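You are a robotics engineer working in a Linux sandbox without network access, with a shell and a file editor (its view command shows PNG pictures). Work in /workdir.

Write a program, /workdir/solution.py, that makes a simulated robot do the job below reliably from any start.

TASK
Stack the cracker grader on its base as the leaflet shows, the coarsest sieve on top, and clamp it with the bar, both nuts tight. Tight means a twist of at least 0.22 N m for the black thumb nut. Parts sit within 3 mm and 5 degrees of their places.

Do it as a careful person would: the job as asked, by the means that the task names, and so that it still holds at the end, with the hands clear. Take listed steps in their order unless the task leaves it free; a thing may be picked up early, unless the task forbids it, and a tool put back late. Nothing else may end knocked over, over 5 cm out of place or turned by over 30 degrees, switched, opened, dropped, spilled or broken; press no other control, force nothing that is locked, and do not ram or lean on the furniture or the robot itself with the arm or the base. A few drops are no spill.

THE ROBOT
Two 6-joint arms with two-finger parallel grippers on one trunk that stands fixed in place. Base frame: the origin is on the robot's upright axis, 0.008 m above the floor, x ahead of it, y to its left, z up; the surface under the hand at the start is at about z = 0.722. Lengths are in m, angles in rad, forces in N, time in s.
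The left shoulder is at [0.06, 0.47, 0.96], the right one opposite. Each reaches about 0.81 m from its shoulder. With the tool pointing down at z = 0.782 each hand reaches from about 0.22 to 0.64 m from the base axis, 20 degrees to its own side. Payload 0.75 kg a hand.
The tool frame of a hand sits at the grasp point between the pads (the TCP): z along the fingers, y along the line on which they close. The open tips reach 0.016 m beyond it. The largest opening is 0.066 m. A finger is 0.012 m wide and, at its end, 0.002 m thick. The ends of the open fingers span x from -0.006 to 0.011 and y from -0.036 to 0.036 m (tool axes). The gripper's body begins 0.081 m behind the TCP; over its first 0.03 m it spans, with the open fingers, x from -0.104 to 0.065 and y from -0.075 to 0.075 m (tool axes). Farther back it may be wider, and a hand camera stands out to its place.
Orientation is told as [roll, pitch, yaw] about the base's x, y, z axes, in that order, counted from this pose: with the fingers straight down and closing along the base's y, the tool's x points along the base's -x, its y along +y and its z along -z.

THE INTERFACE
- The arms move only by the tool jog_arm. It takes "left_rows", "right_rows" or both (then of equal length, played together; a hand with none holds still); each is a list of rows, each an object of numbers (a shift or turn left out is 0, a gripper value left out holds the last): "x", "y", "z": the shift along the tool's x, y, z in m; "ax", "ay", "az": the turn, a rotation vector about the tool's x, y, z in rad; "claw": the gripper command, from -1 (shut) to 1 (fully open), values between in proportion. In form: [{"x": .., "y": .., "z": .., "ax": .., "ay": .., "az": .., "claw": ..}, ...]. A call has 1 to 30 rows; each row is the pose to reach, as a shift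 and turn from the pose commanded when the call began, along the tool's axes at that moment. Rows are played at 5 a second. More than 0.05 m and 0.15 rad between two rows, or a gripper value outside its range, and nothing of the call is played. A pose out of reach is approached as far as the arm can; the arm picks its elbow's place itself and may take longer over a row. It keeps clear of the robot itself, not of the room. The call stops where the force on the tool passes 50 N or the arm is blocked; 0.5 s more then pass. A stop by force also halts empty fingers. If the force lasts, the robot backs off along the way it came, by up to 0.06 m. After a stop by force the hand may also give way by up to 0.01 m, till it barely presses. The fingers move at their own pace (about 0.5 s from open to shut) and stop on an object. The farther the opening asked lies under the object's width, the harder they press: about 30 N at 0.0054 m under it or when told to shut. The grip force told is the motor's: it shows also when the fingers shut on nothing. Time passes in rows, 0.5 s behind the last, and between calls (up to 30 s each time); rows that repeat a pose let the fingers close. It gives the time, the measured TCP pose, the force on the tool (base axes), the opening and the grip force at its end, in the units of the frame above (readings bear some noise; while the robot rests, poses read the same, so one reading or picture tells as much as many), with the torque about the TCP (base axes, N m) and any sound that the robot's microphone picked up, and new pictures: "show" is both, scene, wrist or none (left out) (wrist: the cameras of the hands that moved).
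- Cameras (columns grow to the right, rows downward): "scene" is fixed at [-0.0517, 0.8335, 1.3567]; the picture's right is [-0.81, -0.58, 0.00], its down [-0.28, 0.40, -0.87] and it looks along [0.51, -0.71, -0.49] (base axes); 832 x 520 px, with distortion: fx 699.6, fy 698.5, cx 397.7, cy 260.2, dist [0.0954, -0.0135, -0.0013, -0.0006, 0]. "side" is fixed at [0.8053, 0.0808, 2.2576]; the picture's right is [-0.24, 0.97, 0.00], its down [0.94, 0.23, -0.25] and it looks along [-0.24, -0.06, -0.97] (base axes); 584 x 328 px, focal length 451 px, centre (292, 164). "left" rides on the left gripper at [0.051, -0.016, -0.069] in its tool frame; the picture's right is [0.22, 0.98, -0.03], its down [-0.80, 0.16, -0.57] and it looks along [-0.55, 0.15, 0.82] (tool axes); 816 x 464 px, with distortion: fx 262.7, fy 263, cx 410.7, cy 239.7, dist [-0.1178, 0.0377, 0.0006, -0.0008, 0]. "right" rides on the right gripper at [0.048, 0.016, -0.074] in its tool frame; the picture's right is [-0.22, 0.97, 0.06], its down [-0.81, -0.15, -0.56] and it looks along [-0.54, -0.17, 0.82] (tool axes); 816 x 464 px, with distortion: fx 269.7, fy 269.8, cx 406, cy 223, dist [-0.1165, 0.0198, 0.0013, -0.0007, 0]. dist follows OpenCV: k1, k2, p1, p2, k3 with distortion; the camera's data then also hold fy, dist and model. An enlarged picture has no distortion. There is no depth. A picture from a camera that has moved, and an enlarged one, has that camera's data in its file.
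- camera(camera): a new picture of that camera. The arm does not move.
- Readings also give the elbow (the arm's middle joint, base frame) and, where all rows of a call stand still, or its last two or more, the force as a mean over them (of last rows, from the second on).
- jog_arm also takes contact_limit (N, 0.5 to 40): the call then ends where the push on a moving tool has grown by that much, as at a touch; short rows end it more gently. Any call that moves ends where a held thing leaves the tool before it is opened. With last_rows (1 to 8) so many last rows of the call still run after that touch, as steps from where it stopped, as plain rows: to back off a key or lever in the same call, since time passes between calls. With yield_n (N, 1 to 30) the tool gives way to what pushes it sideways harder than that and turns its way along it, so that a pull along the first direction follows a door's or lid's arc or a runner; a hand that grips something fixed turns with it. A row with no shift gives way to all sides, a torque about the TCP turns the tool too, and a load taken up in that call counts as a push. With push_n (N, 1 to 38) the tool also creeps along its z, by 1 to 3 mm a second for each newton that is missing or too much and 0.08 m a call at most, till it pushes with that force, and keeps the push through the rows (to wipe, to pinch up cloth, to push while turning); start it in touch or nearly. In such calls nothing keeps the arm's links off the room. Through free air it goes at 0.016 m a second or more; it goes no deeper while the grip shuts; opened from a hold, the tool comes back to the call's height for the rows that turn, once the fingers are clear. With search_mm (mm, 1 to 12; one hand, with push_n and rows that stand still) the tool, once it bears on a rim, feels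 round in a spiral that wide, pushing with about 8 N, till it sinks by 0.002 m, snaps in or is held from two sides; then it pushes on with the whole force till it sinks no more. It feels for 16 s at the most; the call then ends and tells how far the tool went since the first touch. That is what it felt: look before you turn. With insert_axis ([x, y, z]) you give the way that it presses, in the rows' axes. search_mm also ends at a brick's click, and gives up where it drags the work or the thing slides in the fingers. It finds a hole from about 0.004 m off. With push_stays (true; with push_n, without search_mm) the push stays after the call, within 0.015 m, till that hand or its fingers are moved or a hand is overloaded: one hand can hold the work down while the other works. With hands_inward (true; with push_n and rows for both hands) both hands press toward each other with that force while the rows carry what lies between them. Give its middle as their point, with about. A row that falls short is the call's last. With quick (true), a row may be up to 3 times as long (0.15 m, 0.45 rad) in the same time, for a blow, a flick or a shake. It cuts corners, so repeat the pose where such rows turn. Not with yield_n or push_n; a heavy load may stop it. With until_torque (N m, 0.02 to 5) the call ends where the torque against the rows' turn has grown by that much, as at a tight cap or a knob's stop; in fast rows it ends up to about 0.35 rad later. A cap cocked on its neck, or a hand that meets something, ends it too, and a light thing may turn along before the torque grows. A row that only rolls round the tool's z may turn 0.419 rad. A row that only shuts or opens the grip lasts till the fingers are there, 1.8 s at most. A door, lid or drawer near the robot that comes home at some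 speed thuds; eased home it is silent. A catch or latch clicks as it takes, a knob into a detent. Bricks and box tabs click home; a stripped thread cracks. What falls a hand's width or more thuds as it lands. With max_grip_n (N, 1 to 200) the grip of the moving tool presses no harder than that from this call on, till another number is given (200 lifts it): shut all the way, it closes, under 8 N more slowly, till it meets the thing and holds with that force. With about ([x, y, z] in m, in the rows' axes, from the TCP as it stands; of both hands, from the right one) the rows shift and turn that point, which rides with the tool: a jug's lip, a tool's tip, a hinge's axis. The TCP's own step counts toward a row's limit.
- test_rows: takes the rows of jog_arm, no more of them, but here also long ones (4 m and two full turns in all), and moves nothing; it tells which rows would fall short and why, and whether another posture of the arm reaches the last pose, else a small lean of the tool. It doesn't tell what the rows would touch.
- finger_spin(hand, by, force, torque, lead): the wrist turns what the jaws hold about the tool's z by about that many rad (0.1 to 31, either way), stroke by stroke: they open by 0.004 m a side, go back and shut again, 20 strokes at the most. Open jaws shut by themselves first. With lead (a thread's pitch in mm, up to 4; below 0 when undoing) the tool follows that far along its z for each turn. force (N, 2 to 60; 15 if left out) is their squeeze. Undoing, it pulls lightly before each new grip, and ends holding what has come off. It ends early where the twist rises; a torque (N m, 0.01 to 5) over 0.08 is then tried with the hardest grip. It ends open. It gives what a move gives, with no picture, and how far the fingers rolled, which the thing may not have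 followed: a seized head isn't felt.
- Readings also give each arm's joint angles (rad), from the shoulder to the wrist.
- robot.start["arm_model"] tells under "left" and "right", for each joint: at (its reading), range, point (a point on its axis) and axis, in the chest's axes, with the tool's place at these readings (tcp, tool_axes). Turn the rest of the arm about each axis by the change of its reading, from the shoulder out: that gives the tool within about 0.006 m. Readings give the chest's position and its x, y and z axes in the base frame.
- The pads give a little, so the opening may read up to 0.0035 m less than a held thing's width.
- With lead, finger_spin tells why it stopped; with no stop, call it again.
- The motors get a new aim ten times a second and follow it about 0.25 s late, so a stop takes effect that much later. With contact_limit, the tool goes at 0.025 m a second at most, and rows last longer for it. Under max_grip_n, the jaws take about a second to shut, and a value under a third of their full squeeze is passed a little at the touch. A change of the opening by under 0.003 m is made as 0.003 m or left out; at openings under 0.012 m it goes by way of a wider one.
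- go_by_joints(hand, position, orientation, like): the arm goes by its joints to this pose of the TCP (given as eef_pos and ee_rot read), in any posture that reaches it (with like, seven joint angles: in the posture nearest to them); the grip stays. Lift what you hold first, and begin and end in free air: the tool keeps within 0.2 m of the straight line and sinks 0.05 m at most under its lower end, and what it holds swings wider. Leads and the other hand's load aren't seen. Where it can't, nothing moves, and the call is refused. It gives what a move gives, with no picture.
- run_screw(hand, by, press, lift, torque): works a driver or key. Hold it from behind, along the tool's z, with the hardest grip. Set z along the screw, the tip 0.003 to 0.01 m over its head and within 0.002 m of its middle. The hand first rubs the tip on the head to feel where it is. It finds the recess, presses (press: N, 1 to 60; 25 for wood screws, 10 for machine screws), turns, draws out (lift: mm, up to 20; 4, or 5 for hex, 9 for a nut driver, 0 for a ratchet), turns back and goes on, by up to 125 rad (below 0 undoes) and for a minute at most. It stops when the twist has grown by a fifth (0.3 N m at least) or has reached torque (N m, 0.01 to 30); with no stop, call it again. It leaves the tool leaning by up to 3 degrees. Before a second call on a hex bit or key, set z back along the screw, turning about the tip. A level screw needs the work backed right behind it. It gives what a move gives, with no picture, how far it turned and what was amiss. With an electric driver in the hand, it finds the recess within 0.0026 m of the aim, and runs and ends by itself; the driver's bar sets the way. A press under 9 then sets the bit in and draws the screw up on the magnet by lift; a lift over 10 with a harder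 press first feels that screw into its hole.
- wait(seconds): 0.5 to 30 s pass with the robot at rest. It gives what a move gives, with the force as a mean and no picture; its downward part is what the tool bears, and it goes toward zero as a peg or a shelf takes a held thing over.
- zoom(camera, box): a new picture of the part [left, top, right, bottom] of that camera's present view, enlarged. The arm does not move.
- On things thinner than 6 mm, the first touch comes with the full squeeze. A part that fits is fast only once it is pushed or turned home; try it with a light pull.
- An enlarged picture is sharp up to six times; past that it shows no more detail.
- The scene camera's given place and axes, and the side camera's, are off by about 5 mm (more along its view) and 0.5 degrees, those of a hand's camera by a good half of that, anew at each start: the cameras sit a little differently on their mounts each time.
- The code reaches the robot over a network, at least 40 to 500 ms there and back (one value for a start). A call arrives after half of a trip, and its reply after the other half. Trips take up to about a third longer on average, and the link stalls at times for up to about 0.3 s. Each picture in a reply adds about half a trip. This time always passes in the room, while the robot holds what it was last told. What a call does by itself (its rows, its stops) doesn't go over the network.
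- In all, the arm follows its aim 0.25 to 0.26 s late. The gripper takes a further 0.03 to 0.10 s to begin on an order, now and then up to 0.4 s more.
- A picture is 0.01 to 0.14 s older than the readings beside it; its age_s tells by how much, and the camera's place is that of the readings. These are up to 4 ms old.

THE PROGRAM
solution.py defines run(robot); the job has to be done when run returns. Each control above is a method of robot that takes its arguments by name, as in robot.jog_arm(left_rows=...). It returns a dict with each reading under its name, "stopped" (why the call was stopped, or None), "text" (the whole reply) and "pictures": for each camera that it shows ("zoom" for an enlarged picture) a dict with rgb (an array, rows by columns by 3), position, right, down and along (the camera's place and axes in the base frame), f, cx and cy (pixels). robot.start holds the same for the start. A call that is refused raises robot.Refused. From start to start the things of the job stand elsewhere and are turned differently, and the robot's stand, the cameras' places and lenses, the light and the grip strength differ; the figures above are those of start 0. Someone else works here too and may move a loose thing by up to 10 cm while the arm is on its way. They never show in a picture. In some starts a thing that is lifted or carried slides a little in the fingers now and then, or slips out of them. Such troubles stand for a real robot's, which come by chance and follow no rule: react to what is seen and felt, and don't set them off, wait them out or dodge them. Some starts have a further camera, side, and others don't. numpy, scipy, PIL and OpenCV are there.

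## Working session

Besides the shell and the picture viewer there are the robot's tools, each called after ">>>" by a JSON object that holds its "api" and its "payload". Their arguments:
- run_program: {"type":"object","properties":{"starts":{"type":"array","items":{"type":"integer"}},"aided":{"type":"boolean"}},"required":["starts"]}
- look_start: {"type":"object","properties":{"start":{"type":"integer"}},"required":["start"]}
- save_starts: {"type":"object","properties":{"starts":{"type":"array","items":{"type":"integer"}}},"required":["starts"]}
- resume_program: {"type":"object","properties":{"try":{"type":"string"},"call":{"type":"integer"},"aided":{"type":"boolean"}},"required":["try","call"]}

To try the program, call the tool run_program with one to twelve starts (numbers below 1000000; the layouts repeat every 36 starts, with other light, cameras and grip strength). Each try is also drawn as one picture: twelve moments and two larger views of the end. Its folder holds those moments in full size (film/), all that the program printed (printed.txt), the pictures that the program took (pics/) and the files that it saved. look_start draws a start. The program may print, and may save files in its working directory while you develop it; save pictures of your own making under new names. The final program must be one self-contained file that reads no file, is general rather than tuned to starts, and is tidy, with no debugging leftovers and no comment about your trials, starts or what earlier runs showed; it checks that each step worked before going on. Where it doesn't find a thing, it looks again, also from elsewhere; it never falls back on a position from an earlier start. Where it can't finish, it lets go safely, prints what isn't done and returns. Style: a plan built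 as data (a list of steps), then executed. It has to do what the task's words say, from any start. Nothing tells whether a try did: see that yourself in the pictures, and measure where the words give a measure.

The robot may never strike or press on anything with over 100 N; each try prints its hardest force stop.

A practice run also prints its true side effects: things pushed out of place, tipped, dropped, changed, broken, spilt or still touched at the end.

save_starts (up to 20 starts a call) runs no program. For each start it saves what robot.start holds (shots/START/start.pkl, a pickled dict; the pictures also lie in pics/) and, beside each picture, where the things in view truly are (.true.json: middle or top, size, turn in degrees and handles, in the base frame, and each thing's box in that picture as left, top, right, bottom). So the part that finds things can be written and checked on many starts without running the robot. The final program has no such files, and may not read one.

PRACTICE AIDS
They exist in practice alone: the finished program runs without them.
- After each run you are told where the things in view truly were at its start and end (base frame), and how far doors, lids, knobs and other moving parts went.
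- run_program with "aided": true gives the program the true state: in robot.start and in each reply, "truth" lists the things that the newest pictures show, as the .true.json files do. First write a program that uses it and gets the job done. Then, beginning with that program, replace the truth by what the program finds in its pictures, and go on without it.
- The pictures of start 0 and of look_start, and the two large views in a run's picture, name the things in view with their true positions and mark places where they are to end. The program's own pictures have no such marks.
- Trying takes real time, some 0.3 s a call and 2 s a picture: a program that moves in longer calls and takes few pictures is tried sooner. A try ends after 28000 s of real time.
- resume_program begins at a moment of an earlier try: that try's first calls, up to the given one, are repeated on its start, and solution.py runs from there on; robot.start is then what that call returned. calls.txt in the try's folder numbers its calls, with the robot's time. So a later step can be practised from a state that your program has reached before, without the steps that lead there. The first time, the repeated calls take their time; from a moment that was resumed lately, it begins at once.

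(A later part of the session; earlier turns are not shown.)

```bash
cd /workdir && ls && wc -l src/*.py dev/*.py && cat src/a_geometry.py src/b_arm.py
```

```text
dev
pics
runs
shots
solution.py
src
start0
    94 src/a_geometry.py
   197 src/b_arm.py
   196 src/c_view.py
   138 src/d_shapes.py
   117 src/e_fit.py
   108 src/f_room.py
    30 src/g_grip.py
    77 dev/ba.py
     9 dev/build.py
    35 dev/design.py
    14 dev/draw.py
     9 dev/exp.py
    18 dev/exp_nut.py
    32 dev/fitk.py
    72 dev/kin.py
    13 dev/meas.py
    14 dev/mont.py
    16 dev/off.py
    21 dev/plot.py
    51 dev/rec.py
    32 dev/replay.py
   892 dev/sol.py
    11 dev/t10.py
    24 dev/t2.py
    37 dev/t3.py
    30 dev/t4.py
    30 dev/t5.py
    19 dev/t6.py
    11 dev/t7.py
     7 dev/t8.py
    11 dev/t9.py
    28 dev/tab.py
    52 dev/tools.py
  2445 total
"""Stack the cracker grader in the leaflet's order, lay the bar on it and tighten both nuts.

The arms first calibrate themselves from their hand cameras. Every part is then found by
fitting its outline to the pictures, and every step of the plan is checked the same way.
Lengths are in m and angles in rad; a pose is a 4 x 4 matrix in the base frame.
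"""
import itertools

import cv2
import numpy as np
from scipy import ndimage, sparse
from scipy.sparse.csgraph import connected_components, dijkstra
from scipy.spatial.transform import Rotation

MM = 0.001
DEG = np.pi / 180
X, Y, Z = np.eye(3)
FINGERS_DOWN = np.diag([-1.0, 1.0, -1.0])


class Trouble(Exception):
    """A step did not work as planned."""


# ---------------------------------------------------------------- geometry

def norm(v):
    return np.linalg.norm(v, axis=-1)


def unit(v):
    return v / np.maximum(norm(v), 1e-12)[..., None]


def wrap(angle, period=2 * np.pi):
    return (angle + period / 2) % period - period / 2


def rot(vector):
    vector = np.array(vector, float)
    return Rotation.from_rotvec(vector.reshape(-1, 3)).as_matrix().reshape(vector.shape + (3,))


def about(axis, angle):
    return rot(np.multiply.outer(angle, axis))


def frame(turn=np.eye(3), shift=(0, 0, 0)):
    pose = np.zeros(np.broadcast_shapes(np.shape(turn)[:-2], np.shape(shift)[:-1]) + (4, 4))
    pose[..., :3, :3], pose[..., :3, 3], pose[..., 3, 3] = turn, shift, 1
    return pose


def inv(pose):
    return np.linalg.inv(pose)


def carry(pose, points):
    """Points given in the frame `pose`, in the frame that holds it."""
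    points = np.asarray(points, float)
    if points.ndim == 1:
        return pose[..., :3, :3] @ points + pose[..., :3, 3]
    return points @ np.swapaxes(pose[..., :3, :3], -1, -2) + pose[..., None, :3, 3]


def raised(pose, height):
    return frame(shift=np.multiply.outer(height, Z)) @ pose


def nudged(pose, step):
    """The pose shifted by step[:3] and turned about its own origin by step[3:]."""
    return frame(rot(step[..., 3:]) @ pose[..., :3, :3], pose[..., :3, 3] + step[..., :3])


def step_to(pose, goal):
    """The step that nudges `pose` onto `goal`."""
    turn = goal[..., :3, :3] @ np.swapaxes(pose[..., :3, :3], -1, -2)
    return np.concatenate([goal[..., :3, 3] - pose[..., :3, 3], Rotation.from_matrix(turn).as_rotvec()], -1)


def tilt_of(pose):
    return np.arccos(np.clip(pose[..., 2, 2], -1, 1))


def yaw_of(pose):
    return np.arctan2(pose[..., 1, 0], pose[..., 0, 0])


def heading(angle):
    return np.stack([np.cos(angle), np.sin(angle), np.zeros_like(angle)], -1)


def grid(*axes):
    return np.array(list(itertools.product(*axes)), float)
# ---------------------------------------------------------------- the arms

# Corners of one finger: x, y beyond half of the opening, z (tool axes).
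FINGER = MM * np.array([(-3, 0, 16), (10, 0, 16), (-3, 3, 16), (10, 3, 16), (-19, 20, -25), (21, 20, -25),
                        (-28, 8, -48), (28, 8, -48), (-28, 25, -48), (28, 25, -48),
                        (-22, 8, -80), (22, 8, -80), (-22, 28, -80), (22, 28, -80)])
# Balls (x, y, z, radius) that fill one finger, and the rest of the hand.
FINGER_BALLS = MM * np.array([(-1, 1.5, 14, 2), (3.5, 1.5, 14, 2), (8, 1.5, 14, 2), (-1, 4.5, 7, 4), (8, 4.5, 7, 4),
                              (-4, 8, -3, 5.5), (8, 8, -3, 5.5), (-8, 11, -15, 7), (10, 11, -15, 7),
                              (-13, 14, -30, 9), (14, 14, -30, 9), (-18, 16, -48, 11), (18, 16, -48, 11),
                              (0, 16, -52, 11), (-11, 18, -68, 13), (11, 18, -68, 13)])
BODY_BALLS = MM * np.array([(x, y, -88, 17) for x in (-8, 8) for y in range(-64, 65, 16)]
                           + [(30, 0, -88, 20), (53, -10, -80, 19), (53, 10, -80, 19), (-14, 0, -118, 36),
                              (-55, 0, -128, 22), (-90, -10, -120, 27), (-90, 10, -120, 27),
                              (-14, 0, -160, 38), (0, 0, -200, 38)])
FINGERTIP = MM * np.array([3.5, 0, 16])
WIDEST = 0.066


class Arm:
    """One arm: kinematics, calibration, and motion that makes up for its joints' friction.

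    Postures are six angles: waist, upper arm from upright, elbow bend, and the wrist's roll, pitch
    and roll. `read` is the posture that the motors tell; the true one lies `offset` from it.
    """

    def __init__(self, robot, name):
        start, model = robot.start, robot.start["arm_model"][name]
        self.robot, self.name = robot, name
        shoulder, elbow, wrist = np.array(model["point"])[[1, 3, 5]]
        self.told_shoulder = shoulder + start["chest position"]
        self.set_stand(np.eye(4))
        self.side = np.sign(shoulder[1])
        self.upper, self.fore, self.hand = norm(elbow - shoulder), norm(wrist - elbow), norm(model["tcp"] - wrist)
        crank = np.arccos((elbow - shoulder)[2] / self.upper) * np.sign((elbow - shoulder)[:2] @ (wrist - shoulder)[:2])
        self.limits = np.array(model["range"])[[0, 1, 3, 4, 5, 6]] + [0.12, -0.12]
        self.limits[1:3] += np.array([[1], [-1]]) * (crank - model["at"][1])
        self.limits[2, 0], self.limits[4, 0] = 0.38, 0.3
        self.offset, self.held, self.hold = np.zeros(6), None, None
        self.take(start)
        self.aim = self.read.copy()
        self.way, self.lag_change = np.zeros(6), np.zeros((2, 6))
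        self.told_mount = inv(self.fk(self.read)) @ told_camera_pose(start["pictures"][name])
        self.mount = self.told_mount

    def set_stand(self, stand):
        """`stand` is the frame of the robot's readings in the frame of the work, in which the table is level."""
        self.stand, self.shoulder = stand, carry(stand, self.told_shoulder)

    def fk(self, q, joints=False):
        q = np.asarray(q)
        waist = self.stand[:3, :3] @ about(Z, q[..., 0])
        forearm = waist @ about(Y, q[..., 1] + q[..., 2])
        tool = forearm @ about(Z, q[..., 3]) @ about(Y, q[..., 4]) @ about(Z, q[..., 5])
        elbow = self.shoulder + self.upper * (waist @ about(Y, q[..., 1]))[..., 2]
        wrist = elbow + self.fore * forearm[..., 2]
        pose = frame(tool, wrist + self.hand * tool[..., 2])
        return (pose, elbow, wrist) if joints else pose

    def ik(self, pose):
        """The posture for a pose; beyond the arm's reach it is stretched out toward it."""
        pose = inv(self.stand) @ pose
        d = pose[..., :3, 3] - self.hand * pose[..., :3, 2] - self.told_shoulder
        waist = np.arctan2(d[..., 1], d[..., 0])
        bend = np.arccos(np.clip((norm(d) ** 2 - self.upper ** 2 - self.fore ** 2) / (2 * self.upper * self.fore), -1, 1))
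        lift = np.arctan2(norm(d[..., :2]), d[..., 2]) - np.arctan2(self.fore * np.sin(bend),
                                                                    self.upper + self.fore * np.cos(bend))
        m = about(Y, -lift - bend) @ about(Z, -waist) @ pose[..., :3, :3]
        return np.stack([waist, lift, bend, np.arctan2(m[..., 1, 2], m[..., 0, 2]),
                         np.arccos(np.clip(m[..., 2, 2], -1, 1)), np.arctan2(m[..., 2, 1], -m[..., 2, 0])], -1)

    def slack(self, q):
        """How far a posture lies within the joints' limits."""
        return np.minimum(q - self.limits[:, 0], self.limits[:, 1] - q).min(-1)

    def jacobian(self, q, point=np.eye(4)):
        """How a frame that rides on the tool shifts and turns with each joint."""
        return step_to(self.fk(q) @ point, self.fk(q + 1e-5 * np.eye(6)) @ point).T / 1e-5

    def balls(self, q, opening):
        """Centres and radii of balls that fill the fingers, the hand and the forearm."""
        pose, elbow, wrist = self.fk(q, joints=True)
        finger = FINGER_BALLS + [0, opening / 2, 0, 0]
        local = np.vstack([finger, finger * [1, -1, 1, 1], BODY_BALLS])
        forearm = wrist[..., None, :] + np.linspace(0.12, 1, 8)[:, None] * (elbow - wrist)[..., None, :]
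        return np.concatenate([carry(pose, local[:, :3]), forearm], -2), np.r_[local[:, 3], np.full(8, 0.04)]

    @property
    def q(self):
        return self.read + self.offset

    @property
    def pose(self):
        return self.fk(self.q)

    def take(self, reply):
        turn = Rotation.from_euler("xyz", reply[self.name + "_ee_rot"]).as_matrix() @ FINGERS_DOWN
        self.read = self.ik(self.stand @ frame(turn, reply[self.name + "_eef_pos"]))
        self.opening = reply[self.name + "_grip_width"]
        self.reply = reply
        if self.held:
            self.held.pose = self.pose @ self.hold

    def aim_anew(self):
        """Command the present posture outright, so that the rows start from a known pose."""
        self.aim, self.way = self.read + self.lag(self.read, 0), np.zeros(6)
        pose = inv(self.stand) @ self.fk(self.aim)
        angles = Rotation.from_matrix(pose[:3, :3] @ FINGERS_DOWN).as_euler("xyz")
        self.take(self.robot.go_by_joints(hand=self.name, position=pose[:3, 3].tolist(), orientation=angles.tolist(),
                                          like=list(self.reply[self.name + "_joint angles"])))

    def lag(self, q, way):
        """How far the aim has to lead each joint while it turns that way."""
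        lever = 0.6 * np.sin(q[1]) + 0.4 * np.sin(q[1] + q[2])
        rising = np.array([0.002, 0.018 - 0.012 * lever, 0.007, -0.002, 0.003, 0.005]) + self.lag_change[0]
        falling = np.array([-0.002, -0.008 - 0.028 * lever, -0.007, -0.009, -0.005, -0.002]) + self.lag_change[1]
        return (rising + falling) / 2 + way * (rising - falling) / 2

    def send(self, aims, opening=None):
        """Play a list of aimed postures, each in as few rows as it needs."""
        aims = np.vstack([self.aim, aims])
        steps = step_to(self.fk(aims[:-1]), self.fk(aims[1:]))
        counts = np.maximum(norm(steps[:, :3]) / 0.045, norm(steps[:, 3:]) / 0.135).astype(int)
        aims = np.vstack([np.linspace(a, b, count + 2)[1:] for a, b, count in zip(aims, aims[1:], counts)])
        claw = {} if opening is None else {"claw": float(np.clip(2 * opening / WIDEST - 1, -1, 1))}
        for first in range(0, len(aims), 30):
            batch = np.array(aims[first:first + 30])
            steps = step_to(np.eye(4), inv(self.fk(self.aim)) @ self.fk(batch))
            rows = [dict(zip(("x", "y", "z", "ax", "ay", "az"), map(float, step)), **claw) for step in steps]
            self.take(self.robot.jog_arm(**{self.name + "_rows": rows}))
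            self.aim = batch[-1]
            if self.reply["stopped"]:
                why = self.reply["stopped"]
                self.aim_anew()
                raise Trouble(f"the {self.name} arm stopped: {why}")

    def follow(self, postures, speed=1.0, learn=True, opening=None):
        """Go through true postures; `learn` when the way ends in free air, where the lag can be told."""
        corners = np.vstack([self.q, postures]) - self.offset
        fine = np.vstack([np.linspace(a, b, 12)[1:] for a, b in zip(corners, corners[1:])])
        fine = np.vstack([corners[0], fine])
        steps = step_to(self.fk(fine[:-1]), self.fk(fine[1:]))
        pace = np.max([norm(steps[:, :3]) / 0.026, norm(steps[:, 3:]) / 0.08, abs(np.diff(fine, axis=0)).max(1) / 0.1], 0)
        clock = np.r_[0, np.cumsum(pace / np.repeat(speed * np.ones(len(corners) - 1), 11) + 1e-9)]
        phase = np.linspace(0, 1, int(clock[-1]) + 2)[1:]
        ticks = clock[-1] * (phase - 0.35 * np.sin(2 * np.pi * phase) / (2 * np.pi))
        aims, last, run = [self.aim] * (opening is not None), corners[0], np.zeros(6)
        for q in np.array([np.interp(ticks, clock, column) for column in fine.T]).T:
            way = np.where(abs(q - last) > 3e-4, np.sign(q - last), self.way)
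            run = np.where(way == self.way, run, 0) + abs(q - last)
            self.way, last = way, q
            aims.append(q + self.lag(q, way))
        self.send(aims + aims[-1:] * (opening is None), opening)
        if learn:
            self.learn(run > 0.01)

    def learn(self, moved):
        """Correct the lag of the joints that have just moved from where they came to rest."""
        miss = np.clip(self.aim - self.read - self.lag(self.read, self.way), -0.01, 0.01) * moved
        self.lag_change += miss * np.where(np.array([[1], [-1]]) == self.way, 0.7, 0.5)
        self.lag_change = np.clip(self.lag_change, -0.03, 0.03)

    def glide(self, goal, speed=0.3, learn=True):
        """Take the tool to a pose in a straight line."""
        path = self.ik(nudged(self.pose, np.linspace(0, 1, 7)[1:, None] * step_to(self.pose, goal)))
        if self.slack(path).min() < -0.1 or abs(np.diff(np.vstack([self.q, path]), axis=0)).max() > 1:
            raise Trouble(f"the {self.name} arm cannot reach")
        self.follow(path, speed, learn)

    def settle(self, goal, point=np.eye(4), within=0.4 * MM, span=0.03, tries=8):
        """Bring a frame that rides on the tool onto `goal`; a turn counts as its sweep at `span`."""
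        weight = np.array([1, 1, 0.5, span, span, span])
        for _ in range(tries):
            miss = step_to(self.pose @ point, goal) * weight
            if norm(miss) < within:
                break
            jacobian = self.jacobian(self.q, point) * weight[:, None]
            options = []
            for used in grid(*[(0, 1)] * 6)[1:]:
                change = np.linalg.lstsq(jacobian * used, miss, rcond=None)[0] * used
                reverses = (change * self.way < 0) @ np.array([0.3, 1.5, 0.6, 0.3, 0.4, 0.1])
                options.append((norm(miss - jacobian @ change) + (0.03 * used.sum() + 0.3 * reverses) * within, change))
            change = min(options, key=lambda option: option[0])[1]
            way = np.where(change != 0, np.sign(change), self.way)
            across = np.maximum(way * (self.read + self.lag(self.read, way) - self.aim), 0) * way * (change != 0)
            before, self.way = self.read, way
            self.send([self.aim + 0.85 * change + 0.7 * across])
            self.learn((self.read - before) * way > 0.0025)
        return norm(step_to(self.pose @ point, goal) * weight)

    def open_to(self, opening):
        self.send([self.aim], opening)


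def told_camera_pose(picture):
    u, _, v = np.linalg.svd(np.array([picture["right"], picture["down"], picture["along"]], float).T)
    return frame(u @ v, picture["position"])
```

```bash
cd /workdir && cat src/c_view.py src/d_shapes.py
```

```text
# ---------------------------------------------------------------- pictures and calibration

class View:
    """A picture from a hand's camera, with the posture it was taken in."""

    def __init__(self, arm, picture, balls=()):
        self.arm, self.rgb, self.opening, self.balls = arm, np.asarray(picture["rgb"]), arm.opening, balls
        self.focal = np.array([picture["f"], picture.get("fy", picture["f"])], float)
        self.centre = np.array([picture["cx"], picture["cy"]]) - 0.5
        self.dist = np.array(picture.get("dist", np.zeros(5)), float)
        self.size = np.array(self.rgb.shape[1::-1])
        radii = np.linspace(1, 2.6, 33)
        self.field = radii[np.cumprod(1 + 3 * self.dist[0] * radii ** 2 + 5 * self.dist[1] * radii ** 4 > 0.05) > 0].max()
        self.read = arm.ik(arm.stand @ told_camera_pose(picture) @ inv(arm.told_mount))
        self.locate()

    def locate(self, error=np.zeros(6)):
        self.pose = nudged(self.arm.fk(self.read + self.arm.offset) @ self.arm.mount, error)

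    def lens(self, local):
        """Pixels of points in the camera's axes."""
        xy = local[..., :2] / np.maximum(local[..., 2:], 1e-3)
        beyond = np.maximum(norm(xy) / self.field, 1)[..., None]
        x, y = np.moveaxis(xy / beyond, -1, 0)
        k1, k2, p1, p2, k3 = self.dist
        r2 = x * x + y * y
        radial = 1 + r2 * (k1 + r2 * (k2 + r2 * k3))
        bent = np.stack([x * radial + 2 * p1 * x * y + p2 * (r2 + 2 * x * x),
                         y * radial + 2 * p2 * x * y + p1 * (r2 + 2 * y * y)], -1)
        return bent * beyond * self.focal + self.centre

    def project(self, points):
        return self.lens((points - self.pose[:3, 3]) @ self.pose[:3, :3])

    def rays(self, pixels):
        matrix = np.array([[self.focal[0], 0, self.centre[0]], [0, self.focal[1], self.centre[1]], [0, 0, 1]])
        return cv2.undistortPointsIter(pixels[:, None], matrix, self.dist, None, None, (3, 40, 1e-8))[:, 0]

    def past_fingers(self, margin):
        """Mask of the pixels that the hand's own fingers, grown by `margin`, leave free."""
        mask = np.ones(self.rgb.shape[:2], np.uint8)
        grown = (FINGER[:, None] + margin * np.vstack([np.eye(3), -np.eye(3)])).reshape(-1, 3) + Y * self.opening / 2
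        for side in (1, -1):
            pixels = self.lens(carry(inv(self.arm.mount), grown * [1, side, 1]))
            cv2.fillConvexPoly(mask, cv2.convexHull(np.clip(pixels, -3e4, 3e4).astype(np.int32)), 0)
        return mask

    def shows(self, points):
        """Which points lie in the picture, clear of the hand's own fingers."""
        pixels = np.round(self.project(points)).astype(int)
        inside = np.all((pixels > 3) & (pixels < self.size - 4), -1) & ((points - self.pose[:3, 3]) @ self.pose[:3, 2] > 0.02)
        return inside & (self.past_fingers(1.5 * MM)[pixels[..., 1] * inside, pixels[..., 0] * inside] > 0)

    def blurred(self, width):
        return cv2.GaussianBlur(self.rgb.astype(np.float32), (0, 0), width)

    def colours(self, points):
        pixels = self.project(points).astype(np.float32)
        return cv2.remap(self.blurred(0.6), pixels.reshape(len(pixels), -1, 2), None, cv2.INTER_LINEAR).reshape(points.shape)


def features(view):
    """Rays to the distinct spots of a picture, and how each looks."""
    sift = cv2.SIFT_create(1200, contrastThreshold=0.012, enable_precise_upscale=True)
    spots, looks = sift.detectAndCompute(cv2.cvtColor(view.rgb, cv2.COLOR_RGB2GRAY), view.past_fingers(5 * MM))
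    if len(spots) < 2:
        return np.tile(Z, (2, 1)), np.zeros((2, 128), np.float32)
    return np.c_[view.rays(np.array([s.pt for s in spots])), np.ones(len(spots))], np.sqrt(looks / looks.sum(1)[:, None])


def tracks(views, found, gate):
    """Spots that show in three pictures or more: for each sighting its view, its spot and its ray."""
    first = np.cumsum([0] + [len(rays) for rays, _ in found])
    lines = [unit(rays @ view.pose[:3, :3].T).astype(np.float32) for view, (rays, _) in zip(views, found)]
    links = [np.zeros((2, 0), int)]
    for i, j in itertools.combinations(range(len(views)), 2):
        planes = unit(np.cross(lines[i], views[j].pose[:3, 3] - views[i].pose[:3, 3])).astype(np.float32)
        likeness = (found[i][1] @ found[j][1].T) * (abs(planes @ lines[j].T) < gate)
        best = likeness.argmax(1)
        a = np.flatnonzero((likeness.max(1) > 0.93) & (likeness.argmax(0)[best] == np.arange(len(best))))
        second, top = np.partition(likeness[a], -2, axis=1)[:, -2:].T
        a = a[1 - top < 0.66 * (1 - second)]
        if gate > 0.02 and len(a) >= 12:
            agree = cv2.findEssentialMat(found[i][0][a, :2], found[j][0][best[a], :2], np.eye(3), cv2.RANSAC, 0.99, 0.004)[1]
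            a = a[:0] if agree is None else a[agree[:, 0] > 0]
        if len(a) >= (12 if gate > 0.02 else 4):
            links.append([first[i] + a, first[j] + best[a]])
    links = np.hstack(links)
    spot = connected_components(sparse.coo_matrix((np.ones(links.shape[1]), links), (first[-1],) * 2), False)[1]
    seen_in = np.repeat(np.arange(len(views)), np.diff(first))
    sightings = np.bincount(spot)
    pictures = np.bincount(np.unique(np.c_[spot, seen_in], axis=0)[:, 0])
    keep = ((pictures >= 3) & (sightings <= pictures * 1.2))[spot]
    return seen_in[keep], np.unique(spot[keep], return_inverse=True)[1], np.vstack([rays for rays, _ in found])[keep]


def sums(index, values):
    total = np.zeros((index.max() + 1,) + values.shape[1:])
    np.add.at(total, index, values)
    return total


# How far the joints' offsets and a camera's mount may be from what is told, and a single picture from the calibration.
ARM_DOUBT = np.array([0.02, 0.012, 0.02, 0.06, 0.06, 0.06] + [3 * MM] * 3 + [0.004] * 3)
VIEW_DOUBT = np.array([0.4 * MM, 0.4 * MM, 0.7 * MM, 0.0012, 0.0012, 0.0012])


def adjust_bundle(arms, views, seen_in, spot, rays, gate):
    """Set the arms' offsets and mounts so that the rays meet; gives the spots and the doubt left in the hands' places."""
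    poses = np.array([view.pose for view in views])[seen_in]
    lines = unit(np.einsum("nij,nj->ni", poses[:, :3, :3], rays))
    across = np.eye(3) - lines[:, :, None] * lines[:, None]
    spots = np.linalg.solve(sums(spot, across) + 1e-9 * np.eye(3), sums(spot, across @ poses[:, :3, 3:]))[..., 0]
    depth = np.sum((spots[spot] - poses[:, :3, 3]) * poses[:, :3, 2], 1)
    sound = ~np.isin(spot, spot[(depth < 0.08) | (depth > 1.5)])

    prior = np.r_[np.tile(ARM_DOUBT, len(arms)), np.tile(VIEW_DOUBT, len(views))] ** -2
    state = np.r_[np.ravel([np.r_[arm.offset, step_to(arm.told_mount, arm.mount)] for arm in arms]), np.zeros(6 * len(views))]
    own, errors = state[:12 * len(arms)].reshape(-1, 12), state[12 * len(arms):].reshape(-1, 6)
    owner = np.array([arms.index(view.arm) for view in views])
    columns = np.hstack([12 * owner[seen_in, None] + np.arange(12), own.size + 6 * seen_in[:, None] + np.arange(6)])
    for turn in range(20):
        for arm, values in zip(arms, own):
            arm.offset, arm.mount = values[:6].copy(), nudged(arm.told_mount, values[6:])
        chains = []
        for view, error in zip(views, errors):
            view.locate(error)
            q = view.read + view.arm.offset
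            chains.append(np.hstack([view.arm.jacobian(q, view.arm.mount), np.kron(np.eye(2), view.arm.fk(q)[:3, :3]),
                                     np.eye(6)]))
        poses = np.array([view.pose for view in views])[seen_in]
        arrow = spots[spot] - poses[:, :3, 3]
        local = np.einsum("nji,nj->ni", poses[:, :3, :3], arrow)
        depth = np.maximum(local[:, 2:], 0.03)
        shown = local[:, :2] / depth
        miss = shown - rays[:, :2]
        weight = sound / np.sqrt(1 + (norm(miss) / max(0.0022, gate / 3 * 0.7 ** turn)) ** 2) / 0.0016
        by_spot = np.concatenate([np.tile(np.eye(2), (len(rays), 1, 1)), -shown[..., None]], 2)
        by_spot = by_spot @ np.swapaxes(poses[:, :3, :3], 1, 2) * (weight[:, None] / depth)[..., None]
        by_state = np.zeros((len(rays), 2, len(state) + 1))
        np.put_along_axis(by_state, np.repeat(columns[:, None], 2, 1),
                          np.concatenate([-by_spot, np.cross(by_spot, arrow[:, None])], 2) @ np.array(chains)[seen_in], 2)
        by_state[..., -1] = miss * weight[:, None]
        follows = np.linalg.solve(sums(spot, np.swapaxes(by_spot, 1, 2) @ by_spot) + 400 * np.eye(3),
                                  sums(spot, np.swapaxes(by_spot, 1, 2) @ by_state))
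        system = by_state.reshape(miss.size, -1).T @ (by_state - by_spot @ follows[spot]).reshape(miss.size, -1)
        spread = inv(system[:-1, :-1] + np.diag(prior))
        step = -spread @ (system[:-1, -1] + prior * state)
        state += step
        spots -= follows @ np.r_[step, 1]

    doubt = 0
    for index, view in zip(owner, views):
        slope, block = view.arm.jacobian(view.read)[:3], slice(12 * index, 12 * index + 6)
        doubt = max(doubt, np.sqrt(np.trace(slope @ spread[block, block] @ slope.T)))
    return spots[sums(spot, sound & (norm(miss) < 0.004)) >= 3], doubt


def calibrate(arms, views):
    """Calibrate from loosely matched spots, then again from those that the first result lets be matched."""
    found = [features(view) for view in views]
    spots, doubt = np.zeros((0, 3)), np.inf
    for gate in (0.25, 0.006):
        sightings = tracks(views, found, gate)
        if len(sightings[0]) > 100:
            spots, doubt = adjust_bundle(arms, views, *sightings, gate)
    return spots, doubt


def looking(arm, eye, target, spin):
    """Tool poses that put the camera at `eye` with `target` in the part of the picture above the fingers.

    With no spin the camera is on the side of the hand that faces the shoulder.
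    """
    def axes(along, up):
        side = unit(np.cross(up, along))
        return np.stack([side, np.cross(along, side), along], -1)

    along = unit(target - eye)
    outward = unit((eye - arm.shoulder) * [1, 1, 0])
    wanted = rot(along * np.asarray(spin)[..., None]) @ axes(along, outward + 0.5 * Z)
    return frame(wanted @ axes(unit(np.array([0, -0.48, 1])), Y).T, eye) @ inv(arm.mount)


# Postures of the right arm, high over the table, that show all of it and exercise every joint.
SURVEY = np.array([(0.3, -0.1, 1.7, 0.0, 1.2, -0.2), (-0.1, 0.15, 1.4, -0.4, 1.7, -1.75),
                   (0.9, -0.15, 1.75, -0.8, 1.25, -2.6), (1.05, 0.45, 1.15, -0.9, 1.45, -2.5),
                   (1.1, 0.35, 1.35, -0.9, 0.8, -1.4), (0.9, 0.7, 0.75, 0.0, 1.45, 0.4),
                   (1.0, 0.4, 1.3, 0.45, 0.95, 1.55), (0.6, 0.6, 0.9, 0.1, 1.6, 2.2),
                   (-0.25, 0.4, 1.1, 0.25, 1.5, 2.3), (-0.25, 0.3, 1.25, 0.75, 1.4, 1.15),
                   (-0.4, -0.15, 1.8, 0.85, 0.9, 0.4)])
REST = np.array([-0.1, -0.15, 1.75, 0.0, 1.45, 0.0])


def on_side(arm, postures):
    return postures * [-arm.side, 1, 1, -arm.side, 1, -arm.side]
# ---------------------------------------------------------------- the parts' shapes

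class Shape:
    """A part at nominal size, in mm, upright with the middle of its foot at the origin.

    Solids: tubes (x, inner radius, outer radius, foot, top) and boxes (half length, half width, foot, top).
    Edges that show: circles (x, radius, z), sides of cylinders (x, radius, foot, top), and level
    rectangles (half length, half width, z).
    """

    def __init__(self, tubes=(), boxes=(), circles=(), sides=(), rectangles=()):
        self.tubes, self.boxes, self.circles, self.sides, self.rectangles = (
            MM * np.array(rows, float).reshape(-1, width)
            for rows, width in zip((tubes, boxes, circles, sides, rectangles), (5, 4, 3, 4, 3)))
        self.height = max(np.r_[self.tubes[:, 4], self.boxes[:, 3]])
        self.radius = max(np.r_[self.tubes[:, 2], norm(self.boxes[:, :2])])
        self.round = not len(self.boxes)

    def edges(self, eye):
        """Points on the edges as seen from `eye`, and the edges' directions there."""
        points, directions = [], []

        def line(a, b):
            along = (np.arange(count := int(norm(b - a) / 0.007) + 4) + 1) / (count + 1)
            points.append(a + along[:, None] * (b - a))
            directions.append(np.tile(unit(b - a), (count, 1)))

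        for x, radius, z in self.circles:
            angles = np.linspace(0, 2 * np.pi, int(14 + 750 * radius), endpoint=False)
            points.append(radius * heading(angles) + [x, 0, z])
            directions.append(heading(angles + np.pi / 2))
        for x, radius, foot, top in self.sides:
            for way in (1, -1):
                angle = np.arctan2(eye[1], eye[0] - x) + way * np.arccos(min(1, radius / norm(eye[:2] - [x, 0])))
                line(*(radius * heading(angle) + [[x, 0, foot], [x, 0, top]]))
        for corner in self.rectangles:
            corners = corner * np.array([(1, 1, 1), (-1, 1, 1), (-1, -1, 1), (1, -1, 1), (1, 1, 1)])
            for a, b in zip(corners, corners[1:]):
                line(a, b)
        return np.vstack(points), np.vstack(directions)

    def hides(self, eye, points, grown):
        """Whether the solids, grown by that much, lie between the eye and each point."""
        ray = eye - points + 1e-9
        hidden = np.zeros(len(points), bool)

        def between(axes, low, high):
            a, b = (low - grown - points[:, axes]) / ray[:, axes], (high + grown - points[:, axes]) / ray[:, axes]
            return np.maximum(np.minimum(a, b).max(1), 0), np.minimum(np.maximum(a, b).min(1), 1)

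        for x, inner, outer, foot, top in self.tubes:
            enter, leave = between([2], foot, top)
            start = points[:, :2] - [x, 0]
            closest = np.clip(-np.sum(start * ray[:, :2], 1) / norm(ray[:, :2]) ** 2, enter, leave)
            radii = norm(start + np.array([enter, leave, closest])[..., None] * ray[:, :2])
            hidden |= (enter < leave) & (radii[2] < outer + grown) & (radii.max(0) > inner - grown)
        for length, width, foot, top in self.boxes:
            enter, leave = between([0, 1, 2], np.array([-length, -width, foot]), np.array([length, width, top]))
            hidden |= enter < leave
        return hidden

    def distance(self, points):
        """Signed distance from points to the solids."""
        def outside(*excess):
            return np.sqrt(sum(np.maximum(e, 0) ** 2 for e in excess)) + np.minimum(np.max(excess, 0), 0)

        x, y, z = np.moveaxis(points, -1, 0)
        found = [outside(abs(x) - length, abs(y) - width, np.maximum(foot - z, z - top))
                 for length, width, foot, top in self.boxes]
        for middle, inner, outer, foot, top in self.tubes:
            radius = np.hypot(x - middle, y)
            found.append(outside(np.maximum(radius - outer, (inner or -1) - radius), np.maximum(foot - z, z - top)))
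        return np.min(found, 0)


def on_posts(*rows):
    return [(x,) + row for x in (POST, -POST) for row in rows]


POST = 85.0
BASE = Shape(tubes=[(0, 59.5, 66.2, 44, 51.3), (0, 61, 66.2, 44, 52.7)] + on_posts((0, 6.7, 44, 183.5), (0, 3.7, 183, 206)),
             boxes=[(100, 75, 0, 44)], sides=on_posts((6.7, 46, 183), (3.7, 184, 205)),
             circles=[(0, 59.5, 44), (0, 59.5, 51.3), (0, 66.2, 44), (0, 66.2, 52.7)] + on_posts((6.7, 183.5), (3, 205.9)))
WALL = [(0, 59.5, 62.5, 7, 33.6), (0, 61, 62.5, 7, 35)]
RIM = dict(circles=[(0, 62.5, 35), (0, 59.6, 33.7), (0, 62.5, 7)], sides=[(0, 62.5, 7, 35)])
SIEVE = Shape(tubes=WALL + [(0, 55, 58.6, 0, 7)], **RIM)
PAN = Shape(tubes=WALL + [(0, 0, 58.6, 0, 7)], **RIM)
LID = Shape(tubes=[(0, 0, 58.6, 0, 7), (0, 0, 62.5, 7, 9.9), (0, 0, 15, 9, 25.9)],
            circles=[(0, 62.5, 7), (0, 62.2, 9.7), (0, 15, 10), (0, 14.7, 25.7)], sides=[(0, 15, 10, 26)])
BAR = Shape(boxes=[(100, 13, 0, 12)], circles=on_posts((5, 12)), rectangles=[(100, 13, 12), (100, 13, 0)])
NUT = Shape(tubes=[(0, 4.3, 14.7, 3, 13), (0, 4.3, 9, 0, 3)], sides=[(0, 14.8, 3, 13)],
            circles=[(0, 9, 0), (0, 14.7, 3), (0, 14.7, 13), (0, 4.3, 13)])


class Thing:
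    """A part of the grader and where it is believed to be."""

    def __init__(self, name, shape, pose=None, scale=1.0):
        self.name, self.shape, self.pose, self.scale = name, shape, pose, scale

    @property
    def place(self):
        return self.pose[:3, 3]

    @property
    def height(self):
        return self.shape.height * self.scale

    @property
    def radius(self):
        return self.shape.radius * self.scale

    def local(self, points):
        return (points - self.place) @ self.pose[:3, :3] / self.scale

    def at(self, points):
        """Points of the nominal shape, in mm, in the base frame."""
        return carry(self.pose, np.asarray(points) * MM * self.scale)

    def edges(self, eye):
        points, directions = self.shape.edges(self.local(eye))
        return self.at(points / MM), directions @ self.pose[:3, :3].T

    def distance(self, points):
        return self.shape.distance(self.local(points)) * self.scale


def hidden_by(things, balls, eye, points, own=None):
    """Which points the things, or the balls of the arms, hide from the eye."""
    hidden = np.zeros(len(points), bool)
    for thing in things:
        ends = points if thing is own else points + 4 * MM * unit(eye - points)
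        hidden |= thing.shape.hides(thing.local(eye), thing.local(ends), (-0.3 if thing is own else 0.5) * MM)
    for centres, radii in balls:
        lines = unit(points - eye)
        along = np.clip(lines @ (centres - eye).T, 0, norm(points - eye)[:, None] - 3 * MM)
        hidden |= (norm(eye + along[..., None] * lines[:, None] - centres) < 1.15 * radii + MM).any(1)
    return hidden
```

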